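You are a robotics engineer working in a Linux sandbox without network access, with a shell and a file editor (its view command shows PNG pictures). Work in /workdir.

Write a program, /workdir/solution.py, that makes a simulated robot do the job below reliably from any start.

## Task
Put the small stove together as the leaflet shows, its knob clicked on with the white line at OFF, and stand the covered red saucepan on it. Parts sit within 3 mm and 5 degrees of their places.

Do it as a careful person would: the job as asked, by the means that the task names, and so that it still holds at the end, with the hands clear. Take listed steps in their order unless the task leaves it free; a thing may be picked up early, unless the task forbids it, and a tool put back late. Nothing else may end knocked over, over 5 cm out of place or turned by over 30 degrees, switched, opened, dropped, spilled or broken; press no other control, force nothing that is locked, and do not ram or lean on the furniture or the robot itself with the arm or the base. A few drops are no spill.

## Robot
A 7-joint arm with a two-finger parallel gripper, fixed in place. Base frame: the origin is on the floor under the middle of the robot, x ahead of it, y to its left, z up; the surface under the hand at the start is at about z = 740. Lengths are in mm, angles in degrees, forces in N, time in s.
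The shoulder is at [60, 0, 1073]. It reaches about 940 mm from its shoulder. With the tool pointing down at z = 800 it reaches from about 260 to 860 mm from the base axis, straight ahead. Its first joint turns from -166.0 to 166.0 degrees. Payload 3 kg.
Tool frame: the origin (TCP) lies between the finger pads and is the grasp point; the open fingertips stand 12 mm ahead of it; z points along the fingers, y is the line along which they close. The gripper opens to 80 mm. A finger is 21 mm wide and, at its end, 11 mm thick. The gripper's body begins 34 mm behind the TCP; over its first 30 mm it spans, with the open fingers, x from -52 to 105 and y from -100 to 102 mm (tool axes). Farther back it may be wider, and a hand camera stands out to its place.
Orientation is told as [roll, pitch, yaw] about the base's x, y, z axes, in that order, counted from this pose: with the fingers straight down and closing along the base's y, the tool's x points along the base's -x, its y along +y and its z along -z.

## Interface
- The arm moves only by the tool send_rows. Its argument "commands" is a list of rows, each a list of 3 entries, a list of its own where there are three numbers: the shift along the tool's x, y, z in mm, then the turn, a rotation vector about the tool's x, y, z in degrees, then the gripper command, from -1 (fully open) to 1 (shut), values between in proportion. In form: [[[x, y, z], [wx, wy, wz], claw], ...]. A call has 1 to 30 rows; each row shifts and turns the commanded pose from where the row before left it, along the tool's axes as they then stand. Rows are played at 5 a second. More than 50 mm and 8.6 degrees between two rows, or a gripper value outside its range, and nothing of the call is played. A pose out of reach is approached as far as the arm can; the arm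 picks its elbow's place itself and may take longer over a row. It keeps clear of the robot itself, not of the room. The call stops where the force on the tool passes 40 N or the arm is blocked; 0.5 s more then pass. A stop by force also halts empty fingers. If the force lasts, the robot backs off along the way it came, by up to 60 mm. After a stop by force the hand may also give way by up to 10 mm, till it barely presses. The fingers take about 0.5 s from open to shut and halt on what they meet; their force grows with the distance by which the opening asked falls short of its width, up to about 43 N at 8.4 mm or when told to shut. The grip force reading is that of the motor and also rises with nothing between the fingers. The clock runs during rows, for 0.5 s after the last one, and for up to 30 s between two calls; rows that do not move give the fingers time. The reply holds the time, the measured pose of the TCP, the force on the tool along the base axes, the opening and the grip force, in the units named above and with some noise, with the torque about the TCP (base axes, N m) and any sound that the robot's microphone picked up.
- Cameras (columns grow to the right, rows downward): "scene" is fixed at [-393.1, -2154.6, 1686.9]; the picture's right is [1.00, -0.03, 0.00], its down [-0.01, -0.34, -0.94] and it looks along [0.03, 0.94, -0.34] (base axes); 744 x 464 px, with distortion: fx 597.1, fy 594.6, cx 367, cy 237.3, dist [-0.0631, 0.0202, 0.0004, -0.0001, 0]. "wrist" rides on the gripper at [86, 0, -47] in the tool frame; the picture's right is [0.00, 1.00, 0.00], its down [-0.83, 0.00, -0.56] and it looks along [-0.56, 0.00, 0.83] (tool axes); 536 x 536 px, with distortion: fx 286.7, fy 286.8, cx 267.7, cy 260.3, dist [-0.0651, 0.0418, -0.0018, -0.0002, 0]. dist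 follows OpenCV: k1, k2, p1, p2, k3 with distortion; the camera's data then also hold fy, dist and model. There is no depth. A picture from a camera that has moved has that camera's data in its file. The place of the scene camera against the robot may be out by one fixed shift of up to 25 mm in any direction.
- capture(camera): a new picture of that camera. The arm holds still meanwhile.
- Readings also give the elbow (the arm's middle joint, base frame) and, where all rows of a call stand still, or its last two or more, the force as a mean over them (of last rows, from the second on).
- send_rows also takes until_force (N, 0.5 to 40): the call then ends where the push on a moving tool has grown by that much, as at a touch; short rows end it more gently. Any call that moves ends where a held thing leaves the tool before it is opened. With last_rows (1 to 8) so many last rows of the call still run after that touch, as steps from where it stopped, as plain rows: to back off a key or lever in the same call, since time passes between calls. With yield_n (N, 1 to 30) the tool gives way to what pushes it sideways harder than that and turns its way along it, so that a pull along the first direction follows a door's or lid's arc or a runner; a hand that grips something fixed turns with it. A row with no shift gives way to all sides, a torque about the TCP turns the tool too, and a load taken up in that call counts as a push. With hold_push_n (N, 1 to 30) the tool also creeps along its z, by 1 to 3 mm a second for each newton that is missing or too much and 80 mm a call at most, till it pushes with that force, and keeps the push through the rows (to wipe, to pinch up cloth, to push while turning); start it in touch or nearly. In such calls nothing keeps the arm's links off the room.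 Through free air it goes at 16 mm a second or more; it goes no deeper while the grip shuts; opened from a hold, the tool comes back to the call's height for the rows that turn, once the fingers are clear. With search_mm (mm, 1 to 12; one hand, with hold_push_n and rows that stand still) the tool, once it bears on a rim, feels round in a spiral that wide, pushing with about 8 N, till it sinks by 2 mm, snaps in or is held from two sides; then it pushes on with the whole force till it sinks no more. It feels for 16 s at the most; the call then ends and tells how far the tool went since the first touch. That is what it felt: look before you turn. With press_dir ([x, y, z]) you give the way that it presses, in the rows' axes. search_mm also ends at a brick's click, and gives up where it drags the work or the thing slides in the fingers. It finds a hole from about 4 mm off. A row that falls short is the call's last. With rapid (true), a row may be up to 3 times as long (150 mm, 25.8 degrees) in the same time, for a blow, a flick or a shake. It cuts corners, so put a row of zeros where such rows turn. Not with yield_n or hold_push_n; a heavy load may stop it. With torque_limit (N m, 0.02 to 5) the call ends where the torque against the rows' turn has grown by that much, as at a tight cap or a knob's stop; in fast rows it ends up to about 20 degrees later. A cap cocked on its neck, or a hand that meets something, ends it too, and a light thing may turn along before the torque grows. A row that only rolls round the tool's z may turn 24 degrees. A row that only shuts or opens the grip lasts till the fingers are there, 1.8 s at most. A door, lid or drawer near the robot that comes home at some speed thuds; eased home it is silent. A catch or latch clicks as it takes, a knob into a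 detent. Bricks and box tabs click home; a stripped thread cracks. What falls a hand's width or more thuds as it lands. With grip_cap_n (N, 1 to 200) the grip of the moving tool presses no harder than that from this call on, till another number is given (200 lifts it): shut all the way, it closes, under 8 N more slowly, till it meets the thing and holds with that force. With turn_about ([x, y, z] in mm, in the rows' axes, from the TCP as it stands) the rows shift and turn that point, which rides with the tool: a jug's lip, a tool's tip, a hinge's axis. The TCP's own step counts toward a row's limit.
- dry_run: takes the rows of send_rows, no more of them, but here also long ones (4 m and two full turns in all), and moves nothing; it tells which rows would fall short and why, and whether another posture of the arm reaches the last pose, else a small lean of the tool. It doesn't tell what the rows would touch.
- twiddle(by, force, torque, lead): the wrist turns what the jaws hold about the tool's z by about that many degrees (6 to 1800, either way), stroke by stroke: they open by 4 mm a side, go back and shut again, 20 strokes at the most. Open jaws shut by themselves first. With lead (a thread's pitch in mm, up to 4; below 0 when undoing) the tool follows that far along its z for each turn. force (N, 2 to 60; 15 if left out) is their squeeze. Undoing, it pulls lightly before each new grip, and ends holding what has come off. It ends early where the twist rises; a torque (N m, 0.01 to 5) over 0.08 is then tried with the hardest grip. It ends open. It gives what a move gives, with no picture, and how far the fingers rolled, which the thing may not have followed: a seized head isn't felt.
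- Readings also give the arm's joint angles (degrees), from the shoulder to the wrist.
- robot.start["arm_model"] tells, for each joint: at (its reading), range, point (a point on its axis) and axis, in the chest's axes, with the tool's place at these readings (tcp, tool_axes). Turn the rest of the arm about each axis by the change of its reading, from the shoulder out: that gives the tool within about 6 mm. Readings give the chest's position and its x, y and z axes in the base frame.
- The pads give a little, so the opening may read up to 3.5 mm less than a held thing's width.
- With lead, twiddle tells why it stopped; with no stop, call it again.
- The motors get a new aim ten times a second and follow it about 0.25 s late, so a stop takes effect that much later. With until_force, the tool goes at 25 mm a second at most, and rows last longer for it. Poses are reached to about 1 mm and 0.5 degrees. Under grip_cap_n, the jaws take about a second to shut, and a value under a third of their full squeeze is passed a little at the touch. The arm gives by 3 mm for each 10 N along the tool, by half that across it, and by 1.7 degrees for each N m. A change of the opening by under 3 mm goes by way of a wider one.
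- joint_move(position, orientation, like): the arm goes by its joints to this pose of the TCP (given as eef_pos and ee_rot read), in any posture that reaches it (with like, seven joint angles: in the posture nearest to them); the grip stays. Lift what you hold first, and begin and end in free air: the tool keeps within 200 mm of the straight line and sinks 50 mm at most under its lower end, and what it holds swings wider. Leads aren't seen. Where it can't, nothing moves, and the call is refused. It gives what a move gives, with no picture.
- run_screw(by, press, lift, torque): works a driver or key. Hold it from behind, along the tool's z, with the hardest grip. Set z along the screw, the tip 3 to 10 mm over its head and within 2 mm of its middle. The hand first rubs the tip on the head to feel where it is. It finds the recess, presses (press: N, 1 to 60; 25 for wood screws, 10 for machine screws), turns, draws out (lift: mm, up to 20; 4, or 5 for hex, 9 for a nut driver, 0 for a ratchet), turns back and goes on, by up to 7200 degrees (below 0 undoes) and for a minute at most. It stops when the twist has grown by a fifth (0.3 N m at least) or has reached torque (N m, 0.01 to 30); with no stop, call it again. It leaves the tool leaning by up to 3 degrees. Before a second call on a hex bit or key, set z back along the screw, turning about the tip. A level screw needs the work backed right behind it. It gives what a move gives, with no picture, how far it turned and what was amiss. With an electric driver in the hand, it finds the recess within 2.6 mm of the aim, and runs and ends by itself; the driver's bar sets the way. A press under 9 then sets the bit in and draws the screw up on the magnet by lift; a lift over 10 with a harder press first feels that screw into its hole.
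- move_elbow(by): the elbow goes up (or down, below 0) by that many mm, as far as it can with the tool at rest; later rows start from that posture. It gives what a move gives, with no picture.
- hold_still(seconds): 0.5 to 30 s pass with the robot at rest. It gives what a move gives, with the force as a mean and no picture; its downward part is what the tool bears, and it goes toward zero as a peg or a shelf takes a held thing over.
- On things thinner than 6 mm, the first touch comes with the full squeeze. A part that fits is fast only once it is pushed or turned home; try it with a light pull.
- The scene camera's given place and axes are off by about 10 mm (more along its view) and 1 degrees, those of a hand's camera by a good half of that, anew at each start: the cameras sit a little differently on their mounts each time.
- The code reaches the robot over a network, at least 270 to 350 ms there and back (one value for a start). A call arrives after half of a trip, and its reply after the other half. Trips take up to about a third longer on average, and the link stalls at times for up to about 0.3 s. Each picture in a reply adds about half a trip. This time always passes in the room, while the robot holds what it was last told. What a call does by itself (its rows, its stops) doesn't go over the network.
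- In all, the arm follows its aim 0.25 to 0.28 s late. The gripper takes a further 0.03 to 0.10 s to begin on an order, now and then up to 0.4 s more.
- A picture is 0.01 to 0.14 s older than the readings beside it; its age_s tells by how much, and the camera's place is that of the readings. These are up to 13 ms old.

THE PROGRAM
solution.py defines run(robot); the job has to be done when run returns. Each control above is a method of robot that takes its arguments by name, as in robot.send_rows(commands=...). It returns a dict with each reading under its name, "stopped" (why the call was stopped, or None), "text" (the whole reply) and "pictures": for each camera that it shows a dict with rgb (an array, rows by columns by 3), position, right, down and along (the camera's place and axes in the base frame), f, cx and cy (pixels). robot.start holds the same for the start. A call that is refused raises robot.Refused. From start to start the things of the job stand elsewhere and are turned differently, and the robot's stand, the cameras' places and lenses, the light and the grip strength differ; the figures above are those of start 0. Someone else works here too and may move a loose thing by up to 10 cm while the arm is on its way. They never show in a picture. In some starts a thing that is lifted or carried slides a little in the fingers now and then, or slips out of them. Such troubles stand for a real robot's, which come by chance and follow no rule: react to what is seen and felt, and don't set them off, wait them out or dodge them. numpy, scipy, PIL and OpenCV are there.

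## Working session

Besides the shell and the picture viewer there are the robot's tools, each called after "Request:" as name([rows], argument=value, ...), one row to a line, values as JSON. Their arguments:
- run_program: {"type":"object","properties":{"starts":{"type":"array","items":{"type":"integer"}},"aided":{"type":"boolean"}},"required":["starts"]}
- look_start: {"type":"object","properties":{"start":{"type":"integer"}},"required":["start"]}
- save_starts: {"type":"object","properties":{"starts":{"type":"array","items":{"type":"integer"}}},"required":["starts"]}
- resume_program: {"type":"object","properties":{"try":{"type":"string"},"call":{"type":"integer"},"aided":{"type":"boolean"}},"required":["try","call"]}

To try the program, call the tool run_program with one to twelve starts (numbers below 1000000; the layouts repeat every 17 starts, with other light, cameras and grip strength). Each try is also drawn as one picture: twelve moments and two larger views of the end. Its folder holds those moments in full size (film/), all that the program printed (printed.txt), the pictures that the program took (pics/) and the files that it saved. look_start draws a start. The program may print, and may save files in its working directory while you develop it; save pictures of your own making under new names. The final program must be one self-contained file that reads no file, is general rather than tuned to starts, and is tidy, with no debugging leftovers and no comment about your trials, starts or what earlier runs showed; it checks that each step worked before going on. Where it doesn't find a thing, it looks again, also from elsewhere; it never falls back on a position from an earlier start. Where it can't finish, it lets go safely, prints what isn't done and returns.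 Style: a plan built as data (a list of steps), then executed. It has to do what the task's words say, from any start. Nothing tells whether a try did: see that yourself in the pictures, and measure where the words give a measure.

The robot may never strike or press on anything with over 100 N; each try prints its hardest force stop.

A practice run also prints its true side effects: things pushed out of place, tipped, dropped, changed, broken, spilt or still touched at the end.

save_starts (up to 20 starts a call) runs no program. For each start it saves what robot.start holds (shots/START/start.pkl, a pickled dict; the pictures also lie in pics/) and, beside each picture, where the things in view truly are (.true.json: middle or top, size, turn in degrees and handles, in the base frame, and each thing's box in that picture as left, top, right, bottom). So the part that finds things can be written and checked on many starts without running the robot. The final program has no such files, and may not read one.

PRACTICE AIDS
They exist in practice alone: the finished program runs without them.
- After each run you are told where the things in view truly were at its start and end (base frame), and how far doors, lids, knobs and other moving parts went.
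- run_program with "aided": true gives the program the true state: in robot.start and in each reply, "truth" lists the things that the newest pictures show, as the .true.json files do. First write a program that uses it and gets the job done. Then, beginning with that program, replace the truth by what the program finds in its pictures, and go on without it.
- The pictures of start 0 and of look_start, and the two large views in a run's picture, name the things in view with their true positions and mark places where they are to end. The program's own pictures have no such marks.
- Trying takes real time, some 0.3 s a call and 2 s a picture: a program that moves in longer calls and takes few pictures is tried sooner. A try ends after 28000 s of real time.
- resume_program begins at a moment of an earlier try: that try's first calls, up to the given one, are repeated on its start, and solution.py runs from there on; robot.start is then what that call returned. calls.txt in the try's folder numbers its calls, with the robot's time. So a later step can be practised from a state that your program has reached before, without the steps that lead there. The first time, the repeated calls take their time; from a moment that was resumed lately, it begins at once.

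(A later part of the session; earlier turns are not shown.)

```bash
cd /workdir && cat src/f_planning.py src/e_arm.py
```

```text
# ---------------------------------------------------------------- grasps and free space

LEAST_ROOM = 1.0
HAND = np.vstack([box.surface(9.0) for box in (
    Box((-32, 32), (-102, 102), (-105, -35)), Box((-52, -32), (-17, 17), (-85, -38)), Box((32, 75), (-10, 10), (-85, -52)),
    Box((70, 105), (-15, 15), (-66, -31)))] + [Box((-50, 50), (-50, 50), (-280, -105)).surface(20.0)])

WRIST = np.vstack([around(12)[:, [0, 2, 1]] * radius + (0, y, 0) for y, radius in (
    (-55, 30), (-45, 52), (-15, 52), (15, 52), (45, 52), (70, 52), (95, 50), (115, 46), (130, 25))]
    + [Box((-28, 28), (60, 120), (-160, -50)).surface(30.0)])


def hand_points(tool):
    """Points on the hand and on the wrist, wherever the elbow may have drifted to."""
    return np.vstack([apply(tool, HAND)] + [apply(wrist_frame(tool, swing), WRIST) for swing in (-20, 0, 20)])


@cache
def finger_points(opening):
    return np.vstack([box.surface(4.0) for box in finger_boxes(opening)])


def clearance(points, obstacles):
    """The least distance of the points from the table and the obstacles, counted up to 40 mm."""
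    least = np.minimum(40.0, points[:, 2].min() - TABLE)
    for shape, pose in obstacles:
        local = pose[:3, :3].T @ (points - pose[:3, 3]).T
        if isinstance(shape, Shape):
            local = local[:, abs(local).max(0) < max(shape.span, shape.top) + least]
        if local.size:
            least = np.minimum(least, shape.distance(local.T).min())
    return least


def ranked(choices, *costs):
    """Yields (total cost, choice), the cheapest first.  A cost is worked out only once it matters."""
    heap = [(0.0, 0, number) for number in range(len(choices))]
    while heap:
        total, stage, number = heappop(heap)
        if stage == len(costs):
            yield total, choices[number]
        elif (total := total + costs[stage](choices[number])) < np.inf:
            heappush(heap, (total, stage + 1, number))


def strain(tool):
    """What it costs to be near the arm's limits; infinite beyond them."""
    if not reachable(tool):
        return np.inf
    length, roll = stretch(tool), twist(tool) / 150
    return max(0.0, (length - 680) / 20, 2 * (length - 706)) + roll ** 4 + 0.1 * roll


def crowding(tool, opening, obstacles):
    """What the nearness of obstacles costs; infinite where the hand does not fit."""
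    fingers = clearance(apply(shift(z=1.5) @ tool, finger_points(round(opening))), obstacles)
    hand = clearance(hand_points(tool), obstacles) if fingers > 0.8 else 0.0
    return np.inf if hand < LEAST_ROOM else max(0.0, 6 - fingers) ** 2 / 8 + max(0.0, 60 / hand - 3)


@dataclass(eq=False)
class Grasp:
    """The tool's pose in a part's frame, the way out of it, the width that it holds and the opening with which it comes.

    A grasp that is not firm may turn the part in the fingers.  It only serves to fetch the part out of a tight spot.
    """
    pose: np.ndarray
    way_out: np.ndarray
    width: float
    opening: float
    cost: float
    firm: bool = True

    def fits(self, opening):
        """Whether the shut fingers stand as far apart as they do on the part."""
        return max(0.6, self.width - 6 if self.firm else 5) < opening < self.width + 3.5

    def tool(self, place, back=0.0):
        """The tool's pose at the part, or drawn back from it: along the way out at first, then straight up."""
        first = min(back, 25.0)
        return shift(z=back - first) @ place @ shift(*self.way_out * first) @ self.pose


def grasps(spot, yaws, width, opening, tilts=(0, 10, -10, 20, -20, 30, 38, 46), cost=0.0, base=np.eye(4)):
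    """Grasps whose pads reach down to a spot, turned about the upright through it and tilted about their closing line."""
    return [Grasp(base @ shift(*spot) @ turn(z=yaw) @ shift(z=FINGERTIP / np.cos(np.radians(tilt))) @ turn(y=tilt) @ DOWN,
                  base[:3, 2], width, opening, cost + (tilt / 20) ** 2 * (2 if tilt < 0 else 1))
            for yaw in yaws for tilt in tilts]


ALL_ROUND = range(0, 360, 10)
GRASPS = {
    "drip tray": [grasp for yaw in ALL_ROUND
                  for grasp in grasps((0, 0, 0), (90, 270), 2.6, 11, (0,),
                                      base=turn(z=yaw) @ shift(71.6, 0, 8) @ turn(y=24))],
    "burner base": grasps((0, 0, 15), ALL_ROUND, 58, 78) + grasps((0, 0, 21), ALL_ROUND, 58, 72, cost=1.5),
    "flame ring": grasps((0, 0, 7.5), ALL_ROUND, 58, 78) + grasps((0, 0, 8.5), range(0, 360, 5), 58, 70, cost=1.5),
    "burner cap": grasps((0, 0, 7.5), ALL_ROUND, 32.4, 50),
    "pan support": [grasp for yaw in (0, 90, 180, 270) for facing, cost in ((180, 0.0), (0, 2.0))
                    for grasp in grasps((46, 0, 51), (facing,), 4.4, 22, cost=cost, base=turn(z=yaw))],
    "knob": (grasps((0, 0, 16), (0, 180), 11, 28) + grasps((0, 0, 16), (90, 270), 28.8, 44, cost=1.0)
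             + grasps((0, 0, 4), ALL_ROUND, 31.6, 48, cost=3.0)),
    "saucepan": grasps((97, 0, 54), (180,), 18, 40) + grasps((97, 0, 54), (0,), 18, 40, cost=1.0),
    "lid": grasps((0, 0, 23), ALL_ROUND, 25.2, 46),
}

# The width of each small part, and the lowest and highest that the pads may reach down to on it.
PINCHES = {"burner base": (58, 15, 24), "flame ring": (58, 7, 11), "burner cap": (32.4, 6, 10), "knob": (31, 16, 21)}


def way_room(grasp, place, obstacles):
    """The least free space round the hand on its way out of a grasp."""
    return clearance(np.vstack([apply(grasp.tool(place, back), HAND) for back in (0, 15, 50)]), obstacles)


def pinch(name, place, obstacles, reach, offset):
    """The grasp of a small part, askew and up to an offset off its middle, that leaves the hand most room."""
    width, lowest, highest = PINCHES[name]
    bounds = np.array([(-200, 200), (-30, 52), (-10, 10), (-offset, offset), (-7, 7), (lowest, highest)])

    def grasp_of(yaw, tilt, roll, along, across, height):
        base = turn(z=yaw) @ shift(along, across, height) @ turn(x=roll)
        grasp, = grasps((0, 0, 0), (0,), width, min(FULLY_OPEN, width + 11 + 2 * abs(across)), (tilt,), base=base)
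        return replace(grasp, way_out=place[2, :3], firm=False)

    def tightness(x):
        grasp = grasp_of(*x)
        tool = grasp.tool(place)
        room = min(14.0, 3 * (reach - stretch(tool)), 155 - twist(tool))
        if room > -20:
            fingers = clearance(apply(tool, finger_points(round(grasp.opening))), obstacles)
            room = min(room, 3 * fingers, way_room(grasp, place, obstacles))
        return np.sum(np.square(np.array([*x[1:5], x[5] - lowest]) / [40, 7, 6, 6, 5])) - room - 3 * min(room, 5.0)

    return grasp_of(*differential_evolution(tightness, bounds, popsize=14, maxiter=45, polish=False, seed=RANDOM).x)


# ---------------------------------------------------------------- the arm

SHOULDER = np.array([60.0, 0.0, 1073.0])
UPPER_ARM, FOREARM, WRIST_OFFSET = 327.0, 393.0, 88.0
DOWN = turn(y=180)
FULLY_OPEN = 80.0
FINGERTIP = 12.0


def wrist_of(tool):
    return apply(tool, [0, 0, -207]) - SHOULDER


def wrist_frame(tool, swing):
    """Where the arm's wrist lies, with the elbow swung off the top by an angle.  y is the axis of the sixth joint."""
    hub = forearm = wrist_of(tool)
    for _ in range(4):
        axis = unit(np.cross(forearm, tool[:3, 2]))
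        centre = hub + WRIST_OFFSET * np.cross(axis, tool[:3, 2])
        span = np.linalg.norm(centre)
        bend = np.degrees(np.arccos(min(1.0, (span ** 2 + FOREARM ** 2 - UPPER_ARM ** 2) / (2 * span * FOREARM))))
        forearm = apply(turn(*unit(centre) * swing) @ turn(*unit(np.cross(UP, centre)) * (bend + 12)), centre)
    along = unit(forearm - axis * (forearm @ axis))
    frame = shift(*centre + SHOULDER)
    frame[:3, :3] = np.c_[np.cross(axis, along), axis, along]
    return frame


def attitude(tool):
    """The tool's lean from straight down, as a rotation vector, and its yaw within the last joint's range."""
    level = tool @ DOWN
    swing = unit(np.cross(UP, level[:3, 2])) * lean(level)
    middle = bearing(wrist_of(tool)) + 45
    return swing, middle + wrap(heading(turn(*-swing) @ level) - middle)


def stretch(tool):
    wrist = wrist_of(tool)
    along = wrist @ tool[:3, 2]
    return np.hypot(np.linalg.norm(wrist - along * tool[:3, 2]) - WRIST_OFFSET, along)


def twist(tool):
    """How far the last joint is from the middle of its range."""
    return abs(attitude(tool)[1] - bearing(wrist_of(tool)) - 45)


def reachable(tool):
    return stretch(tool) < 716 and twist(tool) < 155 and np.hypot(*wrist_of(tool)[:2]) > 230


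def course(start, end, stride):
    """The poses on the way from start to end, at most a stride apart, setting off and arriving gently."""
    (swing_a, yaw_a), (swing_b, yaw_b) = attitude(start), attitude(end)
    count = int(max(apart(start, end) / stride, np.linalg.norm([*(swing_b - swing_a), yaw_b - yaw_a]) / 7.5)) + 1
    steps = np.ones(count) if stride < 10 or count < 2 else np.r_[1 / 3, 2 / 3, np.ones(count - 1), 2 / 3, 1 / 3]
    return [shift(*start[:3, 3] + t * (end - start)[:3, 3]) @ turn(*swing_a + t * (swing_b - swing_a))
            @ turn(z=yaw_a + t * (yaw_b - yaw_a)) @ DOWN for t in np.cumsum(steps) / steps.sum()]


def viewpoint(target, towards, tilt, distance):
    """The tool pose from which the camera looks at the target, along a heading and a tilt off straight down."""
    tool = shift(*target) @ turn(z=towards) @ turn(y=-tilt) @ shift(z=distance) @ turn(x=180) @ turn(z=-90)
    tool = tool @ inverse(Picture.STATED_MOUNT)
    for _ in range(80):
        if stretch(tool) > 700:
            tool = shift(*-5 * unit(wrist_of(tool))) @ tool
    return tool


class Arm:
    def __init__(self, robot):
        self.robot = robot
        self.mount = Mount()
        self.bias = np.eye(4)
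        self.sounds = ""
        self.read(robot.start)
        self.aim = self.reading
        self.claw = float(np.clip(1 - self.opening / 40, -1, 1))

    @property
    def pose(self):
        """The tool's pose, reckoned as the pictures reckon it."""
        return self.reading @ self.bias

    def call(self, control, **arguments):
        try:
            return getattr(self.robot, control)(**arguments)
        except self.robot.Refused as refusal:
            raise Trouble(f"the robot refused: {refusal}") from refusal

    def read(self, reply):
        self.reading = shift(*reply["eef_pos"])
        self.reading[:3, :3] = Rotation.from_euler("xyz", reply["ee_rot"], degrees=True).as_matrix() @ DOWN[:3, :3]
        self.opening = reply["grip_width"]
        self.force = np.array(reply["contact_force"], float)
        self.leaning = "leant on" in reply["text"]
        self.joints = reply["joint angles"]
        self.sounds += str(reply.get("heard", ""))
        return reply

    def heard_click(self):
        return "snap" in self.sounds or "click" in self.sounds

    def rows(self, poses):
        """The rows that lead from the present aim through these poses."""
        aims = [self.aim] + [pose @ inverse(self.bias) for pose in poses]
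        changes = [inverse(a) @ b for a, b in zip(aims, aims[1:])]
        return [[change[:3, 3].tolist(), rotation_vector(change).tolist(), self.claw] for change in changes]

    def through(self, goals, stride):
        return [pose for a, b in zip([self.aim @ self.bias, *goals], goals) for pose in course(a, b, stride)]

    def play(self, poses, **options):
        """Goes through the poses, one a row.  Returns why the arm was stopped, or None.

        The arm comes to rest a little off its aim, so the aim is reckoned from both the rows and the readings.
        """
        for first in range(0, len(poses), 30):
            some = poses[first:first + 30]
            stopped = self.read(self.call("send_rows", commands=self.rows(some), **options))["stopped"]
            aim = some[-1] @ inverse(self.bias)
            miss = inverse(aim) @ self.reading
            share = 1.0 if stopped or apart(aim, self.reading) > 5 else 0.35
            self.aim = aim @ shift(*share * miss[:3, 3]) @ turn(*share * rotation_vector(miss))
            if stopped:
                return stopped
        return None

    def follow(self, goals, stride, **options):
        return self.play(self.through(goals, stride), **options)

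    def can_follow(self, *goals):
        legs = [course(a, b, 40.0) for a, b in zip([self.aim @ self.bias, *goals], goals)]
        every = sum(map(len, legs)) // (30 - len(legs)) + 1
        poses = [pose for leg in legs for pose in leg[::-every][::-1]]
        reply = self.call("dry_run", commands=self.rows(poses))
        if reply.get("would fall short"):
            log("  dry", len(poses), reply["text"])
        return not reply.get("would fall short")

    def move(self, *goals, stride=40.0, **options):
        stopped = self.follow(goals, stride, **options)
        if stopped:
            raise Trouble(f"the arm was stopped: {stopped}")
        if apart(self.pose, goals[-1]) > 12 or angle_between(self.pose, goals[-1]) > 4:
            raise OutOfReach("the arm fell short of a pose")

    def settle(self, goal, **options):
        """Moves to the goal and takes out what is left of the arm's error."""
        for _ in range(2):
            if apart(self.pose, goal) > 1.1 or angle_between(self.pose, goal) > 1.0:
                self.move(goal, stride=8.0, **options)
                log("    settle", inverse(goal) @ self.pose)

    def contorted(self):
        """Whether the shoulder joints have wound up against each other, which costs reach and precision."""
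        return abs(self.joints[2]) > 65

    def unwind(self):
        """Takes the posture with the elbow on top.  The tool comes back to its pose, but needs room meanwhile."""
        azimuth = bearing(wrist_of(self.reading))
        angles = Rotation.from_matrix((self.reading @ DOWN)[:3, :3]).as_euler("xyz", degrees=True)
        self.read(self.call("joint_move", position=self.reading[:3, 3].tolist(), orientation=angles.tolist(),
                            like=[float(azimuth), -5, 0, 115, 0, 70, float(azimuth - attitude(self.reading)[1])]))
        self.aim = self.reading
        log("  unwound", self.joints)

    def grip(self, opening, **options):
        self.claw = float(np.clip(1 - opening / 40, -1, 1))
        self.play([self.aim @ self.bias], **options)

    def picture(self):
        data = self.call("capture", camera="wrist")["pictures"]["wrist"]
        picture = Picture(data, self.opening, self.mount)
        self.bias = inverse(self.reading) @ picture.tool
        return picture
```

```bash
cd /workdir && cat src/g_job.py src/z_run.py
```

```text
# ---------------------------------------------------------------- the plan

@dataclass(eq=False)
class Step:
    """Puts a part onto something.

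    height is that of the seated part above it, depth how far the part slides in on the way there, heading the
    way it is to point in the stove's frame, snaps whether it has to be pushed home, and inspect whether all that
    is built is looked over afterwards.
    """
    part: str
    onto: str
    height: float
    depth: float
    heading: float = None
    snaps: bool = False
    inspect: bool = False


PLAN = [
    Step("drip tray", onto="burner tube", height=0.0, depth=22.0),
    Step("burner base", onto="burner tube", height=4.0, depth=18.0),
    Step("flame ring", onto="burner base", height=24.0, depth=6.0),
    Step("burner cap", onto="flame ring", height=14.0, depth=6.0),
    Step("pan support", onto="drip tray", height=0.0, depth=14.0, heading=45.0),
    Step("knob", onto="spindle", height=2.2, depth=12.0, heading=0.0, snaps=True, inspect=True),
    Step("saucepan", onto="pan support", height=64.0, depth=3.0, heading=70.0),
    Step("lid", onto="saucepan", height=62.5, depth=7.0, inspect=True),
]

# Views as (x, y, heading, tilt, distance) in the stove's frame.
SURVEY = [(20, -350, -60, 12, 400), (0, -300, 0, 34, 400), (20, 0, 0, 34, 430), (0, 300, 0, 34, 400),
          (0, 350, 70, 12, 400), (50, 100, 110, 30, 430), (100, 0, 180, 12, 430), (80, -200, 130, 25, 430)]
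CLOSE_SURVEY = [(x, y, towards, tilt, 340) for x, towards, tilt, ys in (
    (-120, 150, 10, (-500, -250, 0, 250, 500)), (150, 10, 15, (500, 250, 0, -250, -500))) for y in ys]
# Views of the burner tube with the tool straight down, as (heading, way ahead, height).
TUBE_VIEWS = [(160, 0, 75), (115, 70, 60), (70, -20, 40), (25, 60, 150), (-20, 0, 75), (-60, -20, 40), (-90, 70, 60)]
SEARCH_ORDER = ("saucepan", "lid", "pan support", "drip tray", "burner base", "flame ring", "knob", "burner cap")
TOLERANCE = 2.9
AIM = 2.2
ATTEMPTS = 12
HOVER = 130.0
REGRASP_COST = 12.0
PINCH_COST = 16.0
PINCH_LIMITS = ((708, 7), (713, 9), (715, 11), (715, 11))
SLIDES = ((2.5, 2.5, 2.5, 6, 6, 4), (6, 6, 6, 15, 15, 10), (6, 6, 6, 15, 15, 10))
CLOSE_MATCH = 0.4
GOOD_MATCH = 0.6


def log(*words):
    print(*words)


# ---------------------------------------------------------------- the job

class Job:
    """Knows where the things are, and has the arm look at them and handle them."""

    def __init__(self, robot):
        self.arm = Arm(robot)
        self.stove = None
        self.fixtures = []
        self.places = {}
        self.last_seen = {}
        self.held = None
        self.snapped = set()
        self.failed_grasps = []

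    # ------------------------------------------------------------ moving about

    def obstacles(self, *without):
        return self.fixtures + [(SHAPES[name], pose) for name, pose in self.places.items() if name not in without]

    def room(self, tool):
        """The free space round the hand, and what it holds, at this pose."""
        points = [finger_points(round(self.arm.opening))]
        if self.held:
            name, grasp = self.held
            points.append(apply(inverse(grasp.pose), SHAPES[name].surface(8.0)))
        return clearance(np.vstack([apply(tool, np.vstack(points)), hand_points(tool)]), self.obstacles())

    def travel(self, goal):
        """Goes to the goal on the lowest way that is clear."""
        start = self.arm.pose
        needed = min(25.0, self.room(start) - 2, self.room(goal) - 2)
        routes = [[goal]] if apart(start, goal) < 150 else []
        for lift in (0, 40, 80, 140, 220):
            height = max(start[2, 3], goal[2, 3]) + lift
            routes.append([shift(z=height - end[2, 3]) @ end for end in (start, goal) if height > end[2, 3] + 5] + [goal])
        for route in routes:
            if all(self.room(pose) >= needed for pose in self.arm.through(route, 20.0)):
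                return self.arm.move(*route, stride=30.0 if self.held else 45.0)
        raise OutOfReach("there is no clear way for the hand")

    def go_to(self, goal):
        """Travels to the goal, and there sees to it that the arm is in a good posture."""
        with suppress(OutOfReach):
            self.travel(goal)
        if self.arm.contorted():
            with suppress(OutOfReach):
                self.travel(shift(SHOULDER[0], 0, 1120) @ turn(z=bearing(wrist_of(goal))) @ shift(x=450) @ DOWN)
            if self.arm.pose[2, 3] > 1100:
                self.arm.unwind()
        if apart(self.arm.pose, goal) > 12 or angle_between(self.arm.pose, goal) > 4:
            self.travel(goal)

    def look(self, tool):
        self.go_to(tool)
        return self.arm.picture()

    def look_with(self, tools):
        """Pictures from those of the tool poses that the arm can get to."""
        pictures = []
        for tool in tools:
            with suppress(OutOfReach):
                if self.room(tool) > 20 and self.arm.can_follow(tool):
                    pictures.append(self.look(tool))
        return pictures

    def look_from(self, frame, views):
        return self.look_with([viewpoint(apply(frame, (x, y, 0)), heading(frame) + towards, tilt, distance)
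                               for x, y, towards, tilt, distance in views])

    # ------------------------------------------------------------ finding things

    def find_stove(self):
        arm = self.arm
        arm.grip(FULLY_OPEN)
        arm.move(shift(z=max(0.0, 1150 - arm.pose[2, 3])) @ arm.pose)
        pictures = []
        for azimuths in ((70, 20, -30), (-70, -5, 45, 105)):
            pictures += self.look_from(shift(SHOULDER[0], 0, TABLE),
                                       [(*560 * turn(z=azimuth)[:2, 0], azimuth, 15, 500) for azimuth in azimuths])
            rough = find_board(pictures)
            if rough is not None:
                pictures += self.look_from(rough, SURVEY)
                features = calibrate(pictures, arm.mount)
                self.stove = find_stove(pictures, rough)
            if self.stove is not None:
                break
        else:
            raise Trouble("the stove is not to be seen")
        self.set_stove(self.stove)
        self.fixtures.append(find_leaflet(features, self.stove))
        for name in SEARCH_ORDER:
            self.find_part(name, pictures, self.stove, (270, 600))

    def set_stove(self, stove):
        self.stove = stove
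        self.fixtures[:3] = [(box, stove) for box in (STOVE_BODY, STOVE_INLET, WORK_BOARD)]
        self.places.update({"burner tube": stove @ shift(z=DECK), "spindle": stove @ SPINDLE_PLACE})

    def sharpen(self):
        """Looks at the burner tube from all sides, which tells its place and what is left of the camera's error."""
        tube, top = self.places["burner tube"], UP * TUBE.height
        tools = [tube @ turn(z=yaw) @ shift(ahead, 0, TUBE.height + height) @ DOWN for yaw, ahead, height in TUBE_VIEWS]
        fits = [(picture, fit(TUBE, tube, [picture], (2, 2, 1, 0, 0, 0))) for picture in self.look_with(tools)]
        sightings = [(picture, apply(result.pose, top)) for picture, result in fits if result.score > CLOSE_MATCH]
        if len(sightings) < 3:
            raise Trouble("the burner tube is not where it was seen")
        tube = shift(*recalibrate(sightings, self.arm.mount, apply(tube, top)) - top)
        spindle = tube @ turn(z=heading(self.stove)) @ shift(z=-DECK) @ SPINDLE_PLACE
        pictures = self.look_from(spindle, [(0, 0, towards, 30, 130) for towards in (-60, 30)])
        result = fit(SPINDLE, spindle, pictures, (2, 2, 0.5, 0, 0, 0))
        log("sharpen", result, inverse(spindle) @ result.pose)
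        self.set_stove(stove_frame(tube, result.pose if result.score > CLOSE_MATCH else spindle))
        log("stove", self.stove)

    def find_part(self, name, pictures, area, half_size, levels=(-3.0,)):
        results = [result for level in levels
                   for result in search(PARTS[name], pictures, area @ shift(z=level), half_size, self.obstacles())]
        results = [result for result in results if convincing(result)]
        if results:
            self.places[name] = max(results, key=merit).pose
            log("found", name, max(results, key=merit), inverse(self.stove) @ self.places[name])

    def lose(self, name):
        if name in self.places:
            self.last_seen[name] = self.places.pop(name)

    def find_again(self, step):
        """Looks for a part round the place where it was seen last, and then everywhere."""
        name = step.part
        levels = (-3.0, DECK + 2, self.seats(step)[0][2, 3] - BOARD)
        self.arm.grip(FULLY_OPEN)
        if name in self.last_seen:
            area = shift(*self.last_seen[name][:2, 3], BOARD) @ turn(z=heading(self.stove))
            pictures = self.look_from(area, [(0, 0, -20, 25, 380), (0, 0, 70, 15, 380), (0, 0, 160, 20, 380)])
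            self.find_part(name, pictures, area, (170, 170), levels)
        for views in (CLOSE_SURVEY, SURVEY):
            if name not in self.places:
                self.find_part(name, self.look_from(self.stove, views), self.stove, (350, 700), levels)
        if name not in self.places:
            raise Trouble(f"the {name} is not to be seen")

    def measure(self, name, guess, pictures, spread, resting=True):
        """The pose of a part that is expected near the guess; None if the last picture belies that."""
        part, screens = PARTS[name], self.obstacles(name)
        result = examine(part, guess, pictures[-1:], spread, screens)
        if result.points >= 30 and not borne_out(result):
            log("  measure", name, "last only", result, inverse(guess) @ result.pose)
            return None
        if len(pictures) > 1:
            joint = examine(part, result.pose, pictures, spread, screens)
            result, pictures = (joint, pictures) if joint.score > 0.8 * result.score else (result, pictures[-1:])
        if resting and lean(result.pose) < 7:
            middle = shift(z=part.shape.top / 2)
            level = upright(result.pose @ middle) @ inverse(middle)
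            level = examine(part, level, pictures, (1.5, 1.5, 1, 0, 0, 4), screens)
            result = level if level.score > result.score - 0.05 else result
        log("  measure", name, len(pictures), result, inverse(guess) @ result.pose, round(lean(result.pose), 1))
        return result.pose if result.score > 0.3 else None

    def remeasure(self, name, pictures, tilt, least_points):
        """Measures anew a thing that should not have moved, provided that enough of it shows.  Returns the fit."""
        spreads = ((1.2, 1.2, 0.7, tilt, tilt, 1.5), (4, 4, 4 * tilt, 6 * tilt, 6 * tilt, 8))
        result = fit_widening(SHAPES[name], self.places[name], pictures, spreads, self.obstacles(name))
        log("  remeasure", name, result, inverse(self.places[name]) @ result.pose)
        if result.points > least_points and result.score > CLOSE_MATCH:
            self.places[name] = result.pose
        return result

    # ------------------------------------------------------------ choosing grasps and places

    def true_seat(self, step):
        """Where the step's part sits on a stove that is put together without any play."""
        below = next((self.true_seat(other) for other in PLAN if other.part == step.onto), self.places.get(step.onto))
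        return shift(*below[:3, 3] + UP * step.height) @ turn(z=heading(self.stove) + (step.heading or 0.0))

    def seats(self, step):
        """The poses in which to put the step's part: on what is below it, drawn towards its true seat."""
        seat = self.true_seat(step)
        offset = (self.places.get(step.onto, seat)[:3, 3] - seat[:3, 3]) * [1, 1, 0]
        seat = shift(*offset - unit(offset) * min(0.8, np.linalg.norm(offset) / 2)) @ seat
        return [seat @ turn(z=yaw) for yaw in np.arange(0, 360, SHAPES[step.part].period or 15)]

    def sits(self, step, within):
        """Whether the part was in its place when it was last measured."""
        if step.part not in self.places or step.onto not in self.places:
            return False
        place, period = self.places[step.part], SHAPES[step.part].period
        error = inverse(self.true_seat(step)) @ place
        off = max(np.hypot(*error[:2, 3]), np.hypot(*(place - self.places[step.onto])[:2, 3]))
        twisted = abs(wrap(heading(error), period)) if period else 0.0
        return max(off, abs(error[2, 3])) < within and max(lean(error), twisted) < within * 5 / 3

    def free_places(self, name):
        """Poses in which a part would stand clear of all else: on the board or, if it is small, on the stove's deck."""
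        shape, others = SHAPES[name], self.obstacles(name)

        def space(spot):
            gaps = [apart(spot, pose) - SHAPES[other].span for other, pose in self.places.items()]
            return min(STOVE_BODY.distance(apply(inverse(self.stove), spot[:3, 3])), *gaps, 130) - 0.02 * stretch(spot @ DOWN)

        spots = [self.stove @ shift(x, y) for x in range(-170, 71, 30) for y in range(-360, 361, 30)
                 if max(abs(x + 30) - 185, abs(y) - 420) < -shape.radius - 15]
        spots = sorted(spots, key=space)[-6:] + [self.stove @ shift(-122, y, DECK) for y in (20, 85) if name in PINCHES]
        places = [spot @ turn(z=yaw) for spot in spots for yaw in range(0, 360, 30)]
        return [place for place in places if clearance(apply(shift(z=15) @ place, shape.surface(10.0)), others) > 10]

    def suitable(self, name, places, grasp):
        """Yields (cost, place) for the places where a part can be put down from this grasp, the best first."""
        others = self.obstacles(name)
        return ranked(places, lambda place: strain(grasp.tool(place)),
                      lambda place: crowding(shift(z=2) @ grasp.tool(place), grasp.width + 6, others))

    def grasp_options(self, step):
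        """Yields (cost, grasp) for the ways to take hold of the step's part, the best first."""
        name = step.part
        place, others, seats = self.places[name], self.obstacles(name), self.seats(step)

        def own_cost(grasp):
            tool = grasp.tool(place)
            failures = sum(3.0 * (apart(tool, failed) < 15 and angle_between(tool, failed) < 25)
                           + 1.5 * (np.linalg.norm(wrist_of(tool) - wrist_of(failed)) < 25) for failed in self.failed_grasps)
            return grasp.cost + strain(tool) + failures

        def room_cost(grasp):
            return crowding(grasp.tool(place), grasp.opening, others)

        def way_cost(grasp):
            return 0.0 if reachable(grasp.tool(place, HOVER)) and way_room(grasp, place, others) > LEAST_ROOM else np.inf

        def seat_cost(grasp):
            return min(REGRASP_COST, next(self.suitable(name, seats, grasp), [np.inf])[0])

        firm = ranked(GRASPS[name], own_cost, room_cost, way_cost, seat_cost)
        yield from islice(takewhile(lambda option: option[0] < PINCH_COST, firm), 20)
        tight = []
        for reach, offset in PINCH_LIMITS if name in PINCHES else ():
            grasp = pinch(name, place, others, reach, offset)
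            cost = PINCH_COST + own_cost(grasp) + room_cost(grasp) + way_cost(grasp)
            if cost < 1.7 * PINCH_COST:
                yield cost, grasp
            elif cost < np.inf:
                tight.append((cost, grasp))
        yield from sorted([*tight, *islice(firm, 10)], key=lambda option: option[0])

    def choose_grasp(self, step):
        place = self.places[step.part]
        for cost, grasp in self.grasp_options(step):
            if self.arm.can_follow(grasp.tool(place, HOVER), grasp.tool(place)):
                log("grasp", step.part, round(cost, 2), place @ grasp.pose @ DOWN, grasp.width, grasp.firm)
                return grasp
        raise Trouble(f"the hand cannot get at the {step.part}")

    def gets_shut_in(self, step):
        """Whether the parts of the earlier steps, once built up, leave the hand too little room at this one."""
        later = copy(self)
        later.places = {**self.places, **{other.part: self.true_seat(other) for other in PLAN[:PLAN.index(step)]}}
        cost = next(later.grasp_options(step), [np.inf])[0]
        return cost > PINCH_COST and next(self.grasp_options(step), [np.inf])[0] < cost - 2

    def choose_place(self, places, most=np.inf):
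        """The best of the places for the held part that the arm can get to; None if there is none."""
        name, grasp = self.held
        for cost, place in islice(self.suitable(name, places, grasp), 10):
            if cost < most and self.arm.can_follow(grasp.tool(place, HOVER), grasp.tool(place)):
                return place
        return None

    # ------------------------------------------------------------ handling

    def still_suits(self, name, grasp, expected):
        """Whether a grasp that was chosen for the expected pose of a part suits the pose last measured."""
        place, others = self.places[name], self.obstacles(name)
        return (apart(place, expected) < 5 and angle_between(place, expected) < 8 and stretch(grasp.tool(place)) < 716.5
                and way_room(grasp, place, others) > min(2.5, way_room(grasp, expected, others) - 1))

    def hover(self, step):
        """Brings the hand over the step's part, choosing the grasp anew while closer looks speak against it.

        Returns the grasp and the pictures taken.
        """
        name, pictures = step.part, []
        self.arm.grip(FULLY_OPEN)
        for _ in range(4):
            grasp, expected = self.choose_grasp(step), self.places[name]
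            pictures.append(self.look(grasp.tool(expected, HOVER)))
            spread, screens = (3, 3, 1.5, 4, 4, 6), self.obstacles(name)
            if SHAPES[name] is KNOB or fit(SHAPES[name], expected, pictures[-1:], spread, screens).score < GOOD_MATCH:
                self.places[name] = identify(PARTS[name], expected, pictures[-1:], screens).pose
            place = self.confirm(name, pictures, spread)
            if self.still_suits(name, grasp, expected):
                self.arm.move(grasp.tool(place, 55), stride=12.0)
                pictures.append(self.arm.picture())
                self.confirm(name, pictures, (2, 2, 1.5, 4, 4, 4))
                if self.still_suits(name, grasp, expected):
                    return grasp, pictures
        raise Trouble(f"the hand has no room at the {name}")

    def approach(self, step):
        """Brings the open fingers round the step's part, checking on the way that it is still there."""
        name, arm = step.part, self.arm
        if name not in self.places:
            self.find_again(step)
        grasp, pictures = self.hover(step)
        place = self.places[name]
        arm.grip(grasp.opening)
        arm.move(grasp.tool(place, 25), stride=5.0, until_force=8)
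        arm.settle(grasp.tool(place, 25))
        stopped = arm.follow([grasp.tool(place)], 2.5, until_force=5)
        log("  at grasp", stopped and stopped[:18], inverse(grasp.tool(place)) @ arm.pose)
        if not stopped and not arm.leaning:
            arm.settle(grasp.tool(place), until_force=5)
        if arm.leaning or apart(arm.pose, grasp.tool(place)) > 3:
            self.failed_grasps.append(grasp.tool(place))
            raise Trouble(f"the hand met something on its way to the {name}")
        self.confirm(name, pictures + [arm.picture()], (1.5, 1.5, 1, 2, 2, 2))
        return grasp

    def confirm(self, name, pictures, spread):
        place = self.measure(name, self.places[name], pictures, spread)
        if place is None:
            self.lose(name)
            raise Trouble(f"the {name} is not where it was")
        self.places[name] = place
        return place

    def pick(self, step):
        name, arm = step.part, self.arm
        grasp = self.approach(step)
        tool = arm.pose
        arm.grip(0)
        log("  gripped", arm.opening, arm.force, inverse(tool) @ arm.pose)
        if not grasp.fits(arm.opening):
            self.failed_grasps.append(tool)
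            raise Trouble(f"the fingers did not close on the {name}")
        self.held = (name, replace(grasp, pose=inverse(self.places.pop(name)) @ tool))
        arm.move(shift(z=25) @ tool, stride=5.0)
        arm.move(shift(z=HOVER) @ tool, stride=25.0)
        self.look_at_held()

    def look_at_held(self, strict=True):
        """Takes a picture and sees in it whether the part has shifted in the fingers.  If strict, it has to show."""
        name, grasp = self.held
        picture = self.arm.picture()
        guess, spots = picture.tool @ inverse(grasp.pose), SHAPES[name].surface(8.0)
        result = fit_widening(SHAPES[name], guess, [picture], SLIDES, self.obstacles())
        result.colour = colour_match(PARTS[name], result.pose, [picture], ())
        log("  held", name, result, inverse(guess) @ result.pose)
        if borne_out(result):
            before, after = (picture.project(apply(pose, spots)) for pose in (guess, result.pose))
            if np.linalg.norm(after - before, axis=1)[picture.shows(before)].mean() > (3.0 if name in PINCHES else 1.0):
                self.held = (name, replace(grasp, pose=inverse(result.pose) @ picture.tool))
            picture.carried = [(SHAPES[name], result.pose)]
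        elif strict and grasp.firm:
            raise Trouble(f"the {name} is not in the fingers as it was")
        return picture

    def over(self, place, height):
        return shift(z=height) @ place @ self.held[1].pose

    def lower(self, place, depth):
        """Lowers the held part into a place until it touches down."""
        self.arm.move(self.over(place, depth + 6), stride=5.0, until_force=6)
        self.look_at_held(strict=False)
        self.arm.settle(self.over(place, depth + 6))
        stopped = self.arm.follow([self.over(place, -6)], 1.2, until_force=4)
        log("  down", stopped and stopped[:18], self.arm.force, inverse(place) @ self.arm.pose @ inverse(self.held[1].pose))

    def press_home(self, step, seat):
        """Pushes the held part on until it is heard to click, turning it a little if it does not go down."""
        arm = self.arm
        for twist in (0, 4, -4, 8, -8):
            arm.sounds, place = "", seat @ turn(z=twist)
            self.lower(place, step.depth)
            for _ in range(2):
                if not arm.heard_click() and (arm.pose - self.over(place, 0))[2, 3] < 5:
                    arm.follow([self.over(place, -8)], 0.7, until_force=10)
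                    log("  press", arm.sounds, arm.force, inverse(seat) @ arm.pose @ inverse(self.held[1].pose))
            if arm.heard_click():
                self.snapped.add(step.part)
                return
        raise Trouble(f"the {step.part} did not click on")

    def set_in(self, step, seat):
        """Lowers the held part onto its seat, shifting it a little if it comes down on a rim."""
        for offset in (np.zeros(3), *1.4 * around(4)):
            self.lower(shift(*offset) @ seat, step.depth)
            if not self.held[1].fits(self.arm.opening):
                raise Trouble(f"the {step.part} has left the fingers")
            if abs((self.arm.pose - self.over(seat, 0))[2, 3]) < 3.5:
                return
        raise Trouble(f"the {step.part} did not go into its place")

    def let_go(self):
        """Opens the fingers, draws back and measures where the part has come to lie."""
        (name, grasp), arm = self.held, self.arm
        place = self.places[name] = arm.pose @ inverse(grasp.pose)
        self.held = None
        arm.grip(min(grasp.opening, grasp.width + 10))
        arm.move(grasp.tool(place, 25), stride=5.0)
        arm.move(grasp.tool(place, 55), stride=15.0)
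        arm.grip(FULLY_OPEN)
        pictures = [arm.picture(), self.look(grasp.tool(place, HOVER))]
        if not grasp.firm:
            self.places[name] = identify(PARTS[name], upright(place), pictures, self.obstacles(name)).pose
        self.confirm(name, pictures, (2, 2, 2, 3, 3, 3))

    def set_aside(self):
        place = self.choose_place(self.free_places(self.held[0]))
        if place is None:
            raise Trouble(f"there is no room to put the {self.held[0]} down")
        self.travel(self.over(place, 60))
        self.lower(place, 20)
        self.let_go()

    def put_on(self, step):
        arm = self.arm
        seat = self.choose_place(self.seats(step), PINCH_COST) if self.held[1].firm else None
        if seat is None:
            return self.set_aside()
        aside = unit(self.over(seat, 0)[:3, 0] * [1, 1, 0])
        pictures = []
        for back, height in ((50, 70), (20, 35)):
            view = self.over(seat, step.depth + height)
            self.go_to(shift(*-aside * back) @ view if arm.can_follow(shift(*-aside * back) @ view) else view)
            pictures.append(self.look_at_held())
        self.remeasure(step.onto, pictures, 0.3, 60)
        if any(other.part == step.onto and not self.sits(other, TOLERANCE) for other in PLAN):
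            raise Trouble(f"the {step.onto} has shifted")
        seat = shift(*self.seats(step)[0][:3, 3] - seat[:3, 3]) @ seat
        (self.press_home if step.snaps else self.set_in)(step, seat)
        self.let_go()
        log("  seated", inverse(self.true_seat(step)) @ self.places[step.part])

    def recover(self):
        """After a mishap, gets the hand into free air and takes stock of what it holds."""
        arm = self.arm
        if self.held and not self.held[1].fits(arm.opening):
            name, grasp = self.held
            self.last_seen[name] = arm.pose @ inverse(grasp.pose)
            self.held = None
        if not self.held:
            arm.grip(arm.opening + 10)
        if self.room(arm.pose) < 35:
            if arm.follow([shift(z=25) @ arm.pose], 5.0, until_force=15) and self.held:
                with suppress(Trouble):
                    self.let_go()
            arm.follow([shift(z=45) @ arm.pose], 15.0)

    # ------------------------------------------------------------ carrying out the plan

    def on_burner(self, name):
        return name in self.places and np.hypot(*(self.places[name] - self.stove)[:2, 3]) < 40

    def inspect(self):
        """Looks over what is built, from three sides."""
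        built = [step.part for step in PLAN if self.on_burner(step.part) or step.part in self.snapped]
        if self.held or not built:
            return
        self.arm.grip(FULLY_OPEN)
        top = max(self.places[name][2, 3] + SHAPES[name].top for name in built)
        pictures = self.look_from(shift(z=top - BOARD - 30) @ self.stove,
                                  [(-40, -25, towards, 38, 240) for towards in (100, 20, -70)])
        for name in reversed(built):
            result = self.remeasure(name, pictures, 1.0, 120)
            if result.points > 120 and result.score < 0.25 and name not in self.snapped:
                self.lose(name)

    def fetch_out(self, step):
        """Moves the step's part to a free place."""
        if not self.held:
            self.pick(step)
        self.set_aside()

    def advance(self, step, tries):
        """Makes one try at the step, or first takes off a part that covers its place."""
        covers = [other for other in PLAN[PLAN.index(step) + 1:] if self.on_burner(other.part) and not step.snaps]
        if self.held and (self.held[0] != step.part or tries % 3 == 0):
            self.set_aside()
        elif covers:
            self.fetch_out(covers[-1])
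        else:
            if not self.held:
                self.pick(step)
            self.put_on(step)
            if step.inspect:
                self.inspect()

    def attempt(self, action, *arguments):
        """Runs the action and tidies up after a mishap.  Returns whether it went through."""
        try:
            action(*arguments)
            return True
        except Trouble as trouble:
            log(f"TROUBLE {trouble}")
            with suppress(Trouble):
                self.recover()
                self.inspect()
            return False

    def carry_out(self, plan):
        """Always works at the first step that is not done."""
        for step in plan:
            if step.part in PINCHES and step.part in self.places and self.gets_shut_in(step):
                any(self.attempt(self.fetch_out, step) for _ in range(3))
        tries, done = Counter(), set()
        while True:
            done = {step for step in plan if self.sits(step, AIM if step not in done and tries[step] < 3 else TOLERANCE)}
            step = next((step for step in plan if step not in done and step.part not in self.snapped), None)
            if step is None:
                return
            if tries[step] == ATTEMPTS:
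                raise Trouble(f"the {step.part} could not be put in its place")
            tries[step] += 1
            log("STEP", step.part, tries[step])
            self.attempt(self.advance, step, tries[step])

    def withdraw(self):
        """Puts down what is still held and takes the hand well clear."""
        if self.held:
            self.attempt(self.set_aside)
        with suppress(Trouble):
            if self.held:
                self.arm.follow([shift(z=TABLE - self.arm.pose[2, 3]) @ self.arm.pose], 4.0, until_force=4)
                self.let_go()
        with suppress(Trouble):
            self.arm.follow([shift(z=max(0.0, 1120 - self.arm.pose[2, 3])) @ self.arm.pose], 25.0)


def run(robot):
    job = Job(robot)
    try:
        job.find_stove()
        job.sharpen()
        job.carry_out(PLAN)
    except Trouble as trouble:
        print(f"Stopped: {trouble}.")
    job.withdraw()
    left = [step.part for step in PLAN if job.stove is None or not job.sits(step, TOLERANCE)]
    print(f"Not in place: {', '.join(left)}." if left else "The stove is put together and the covered saucepan stands on it.")
```

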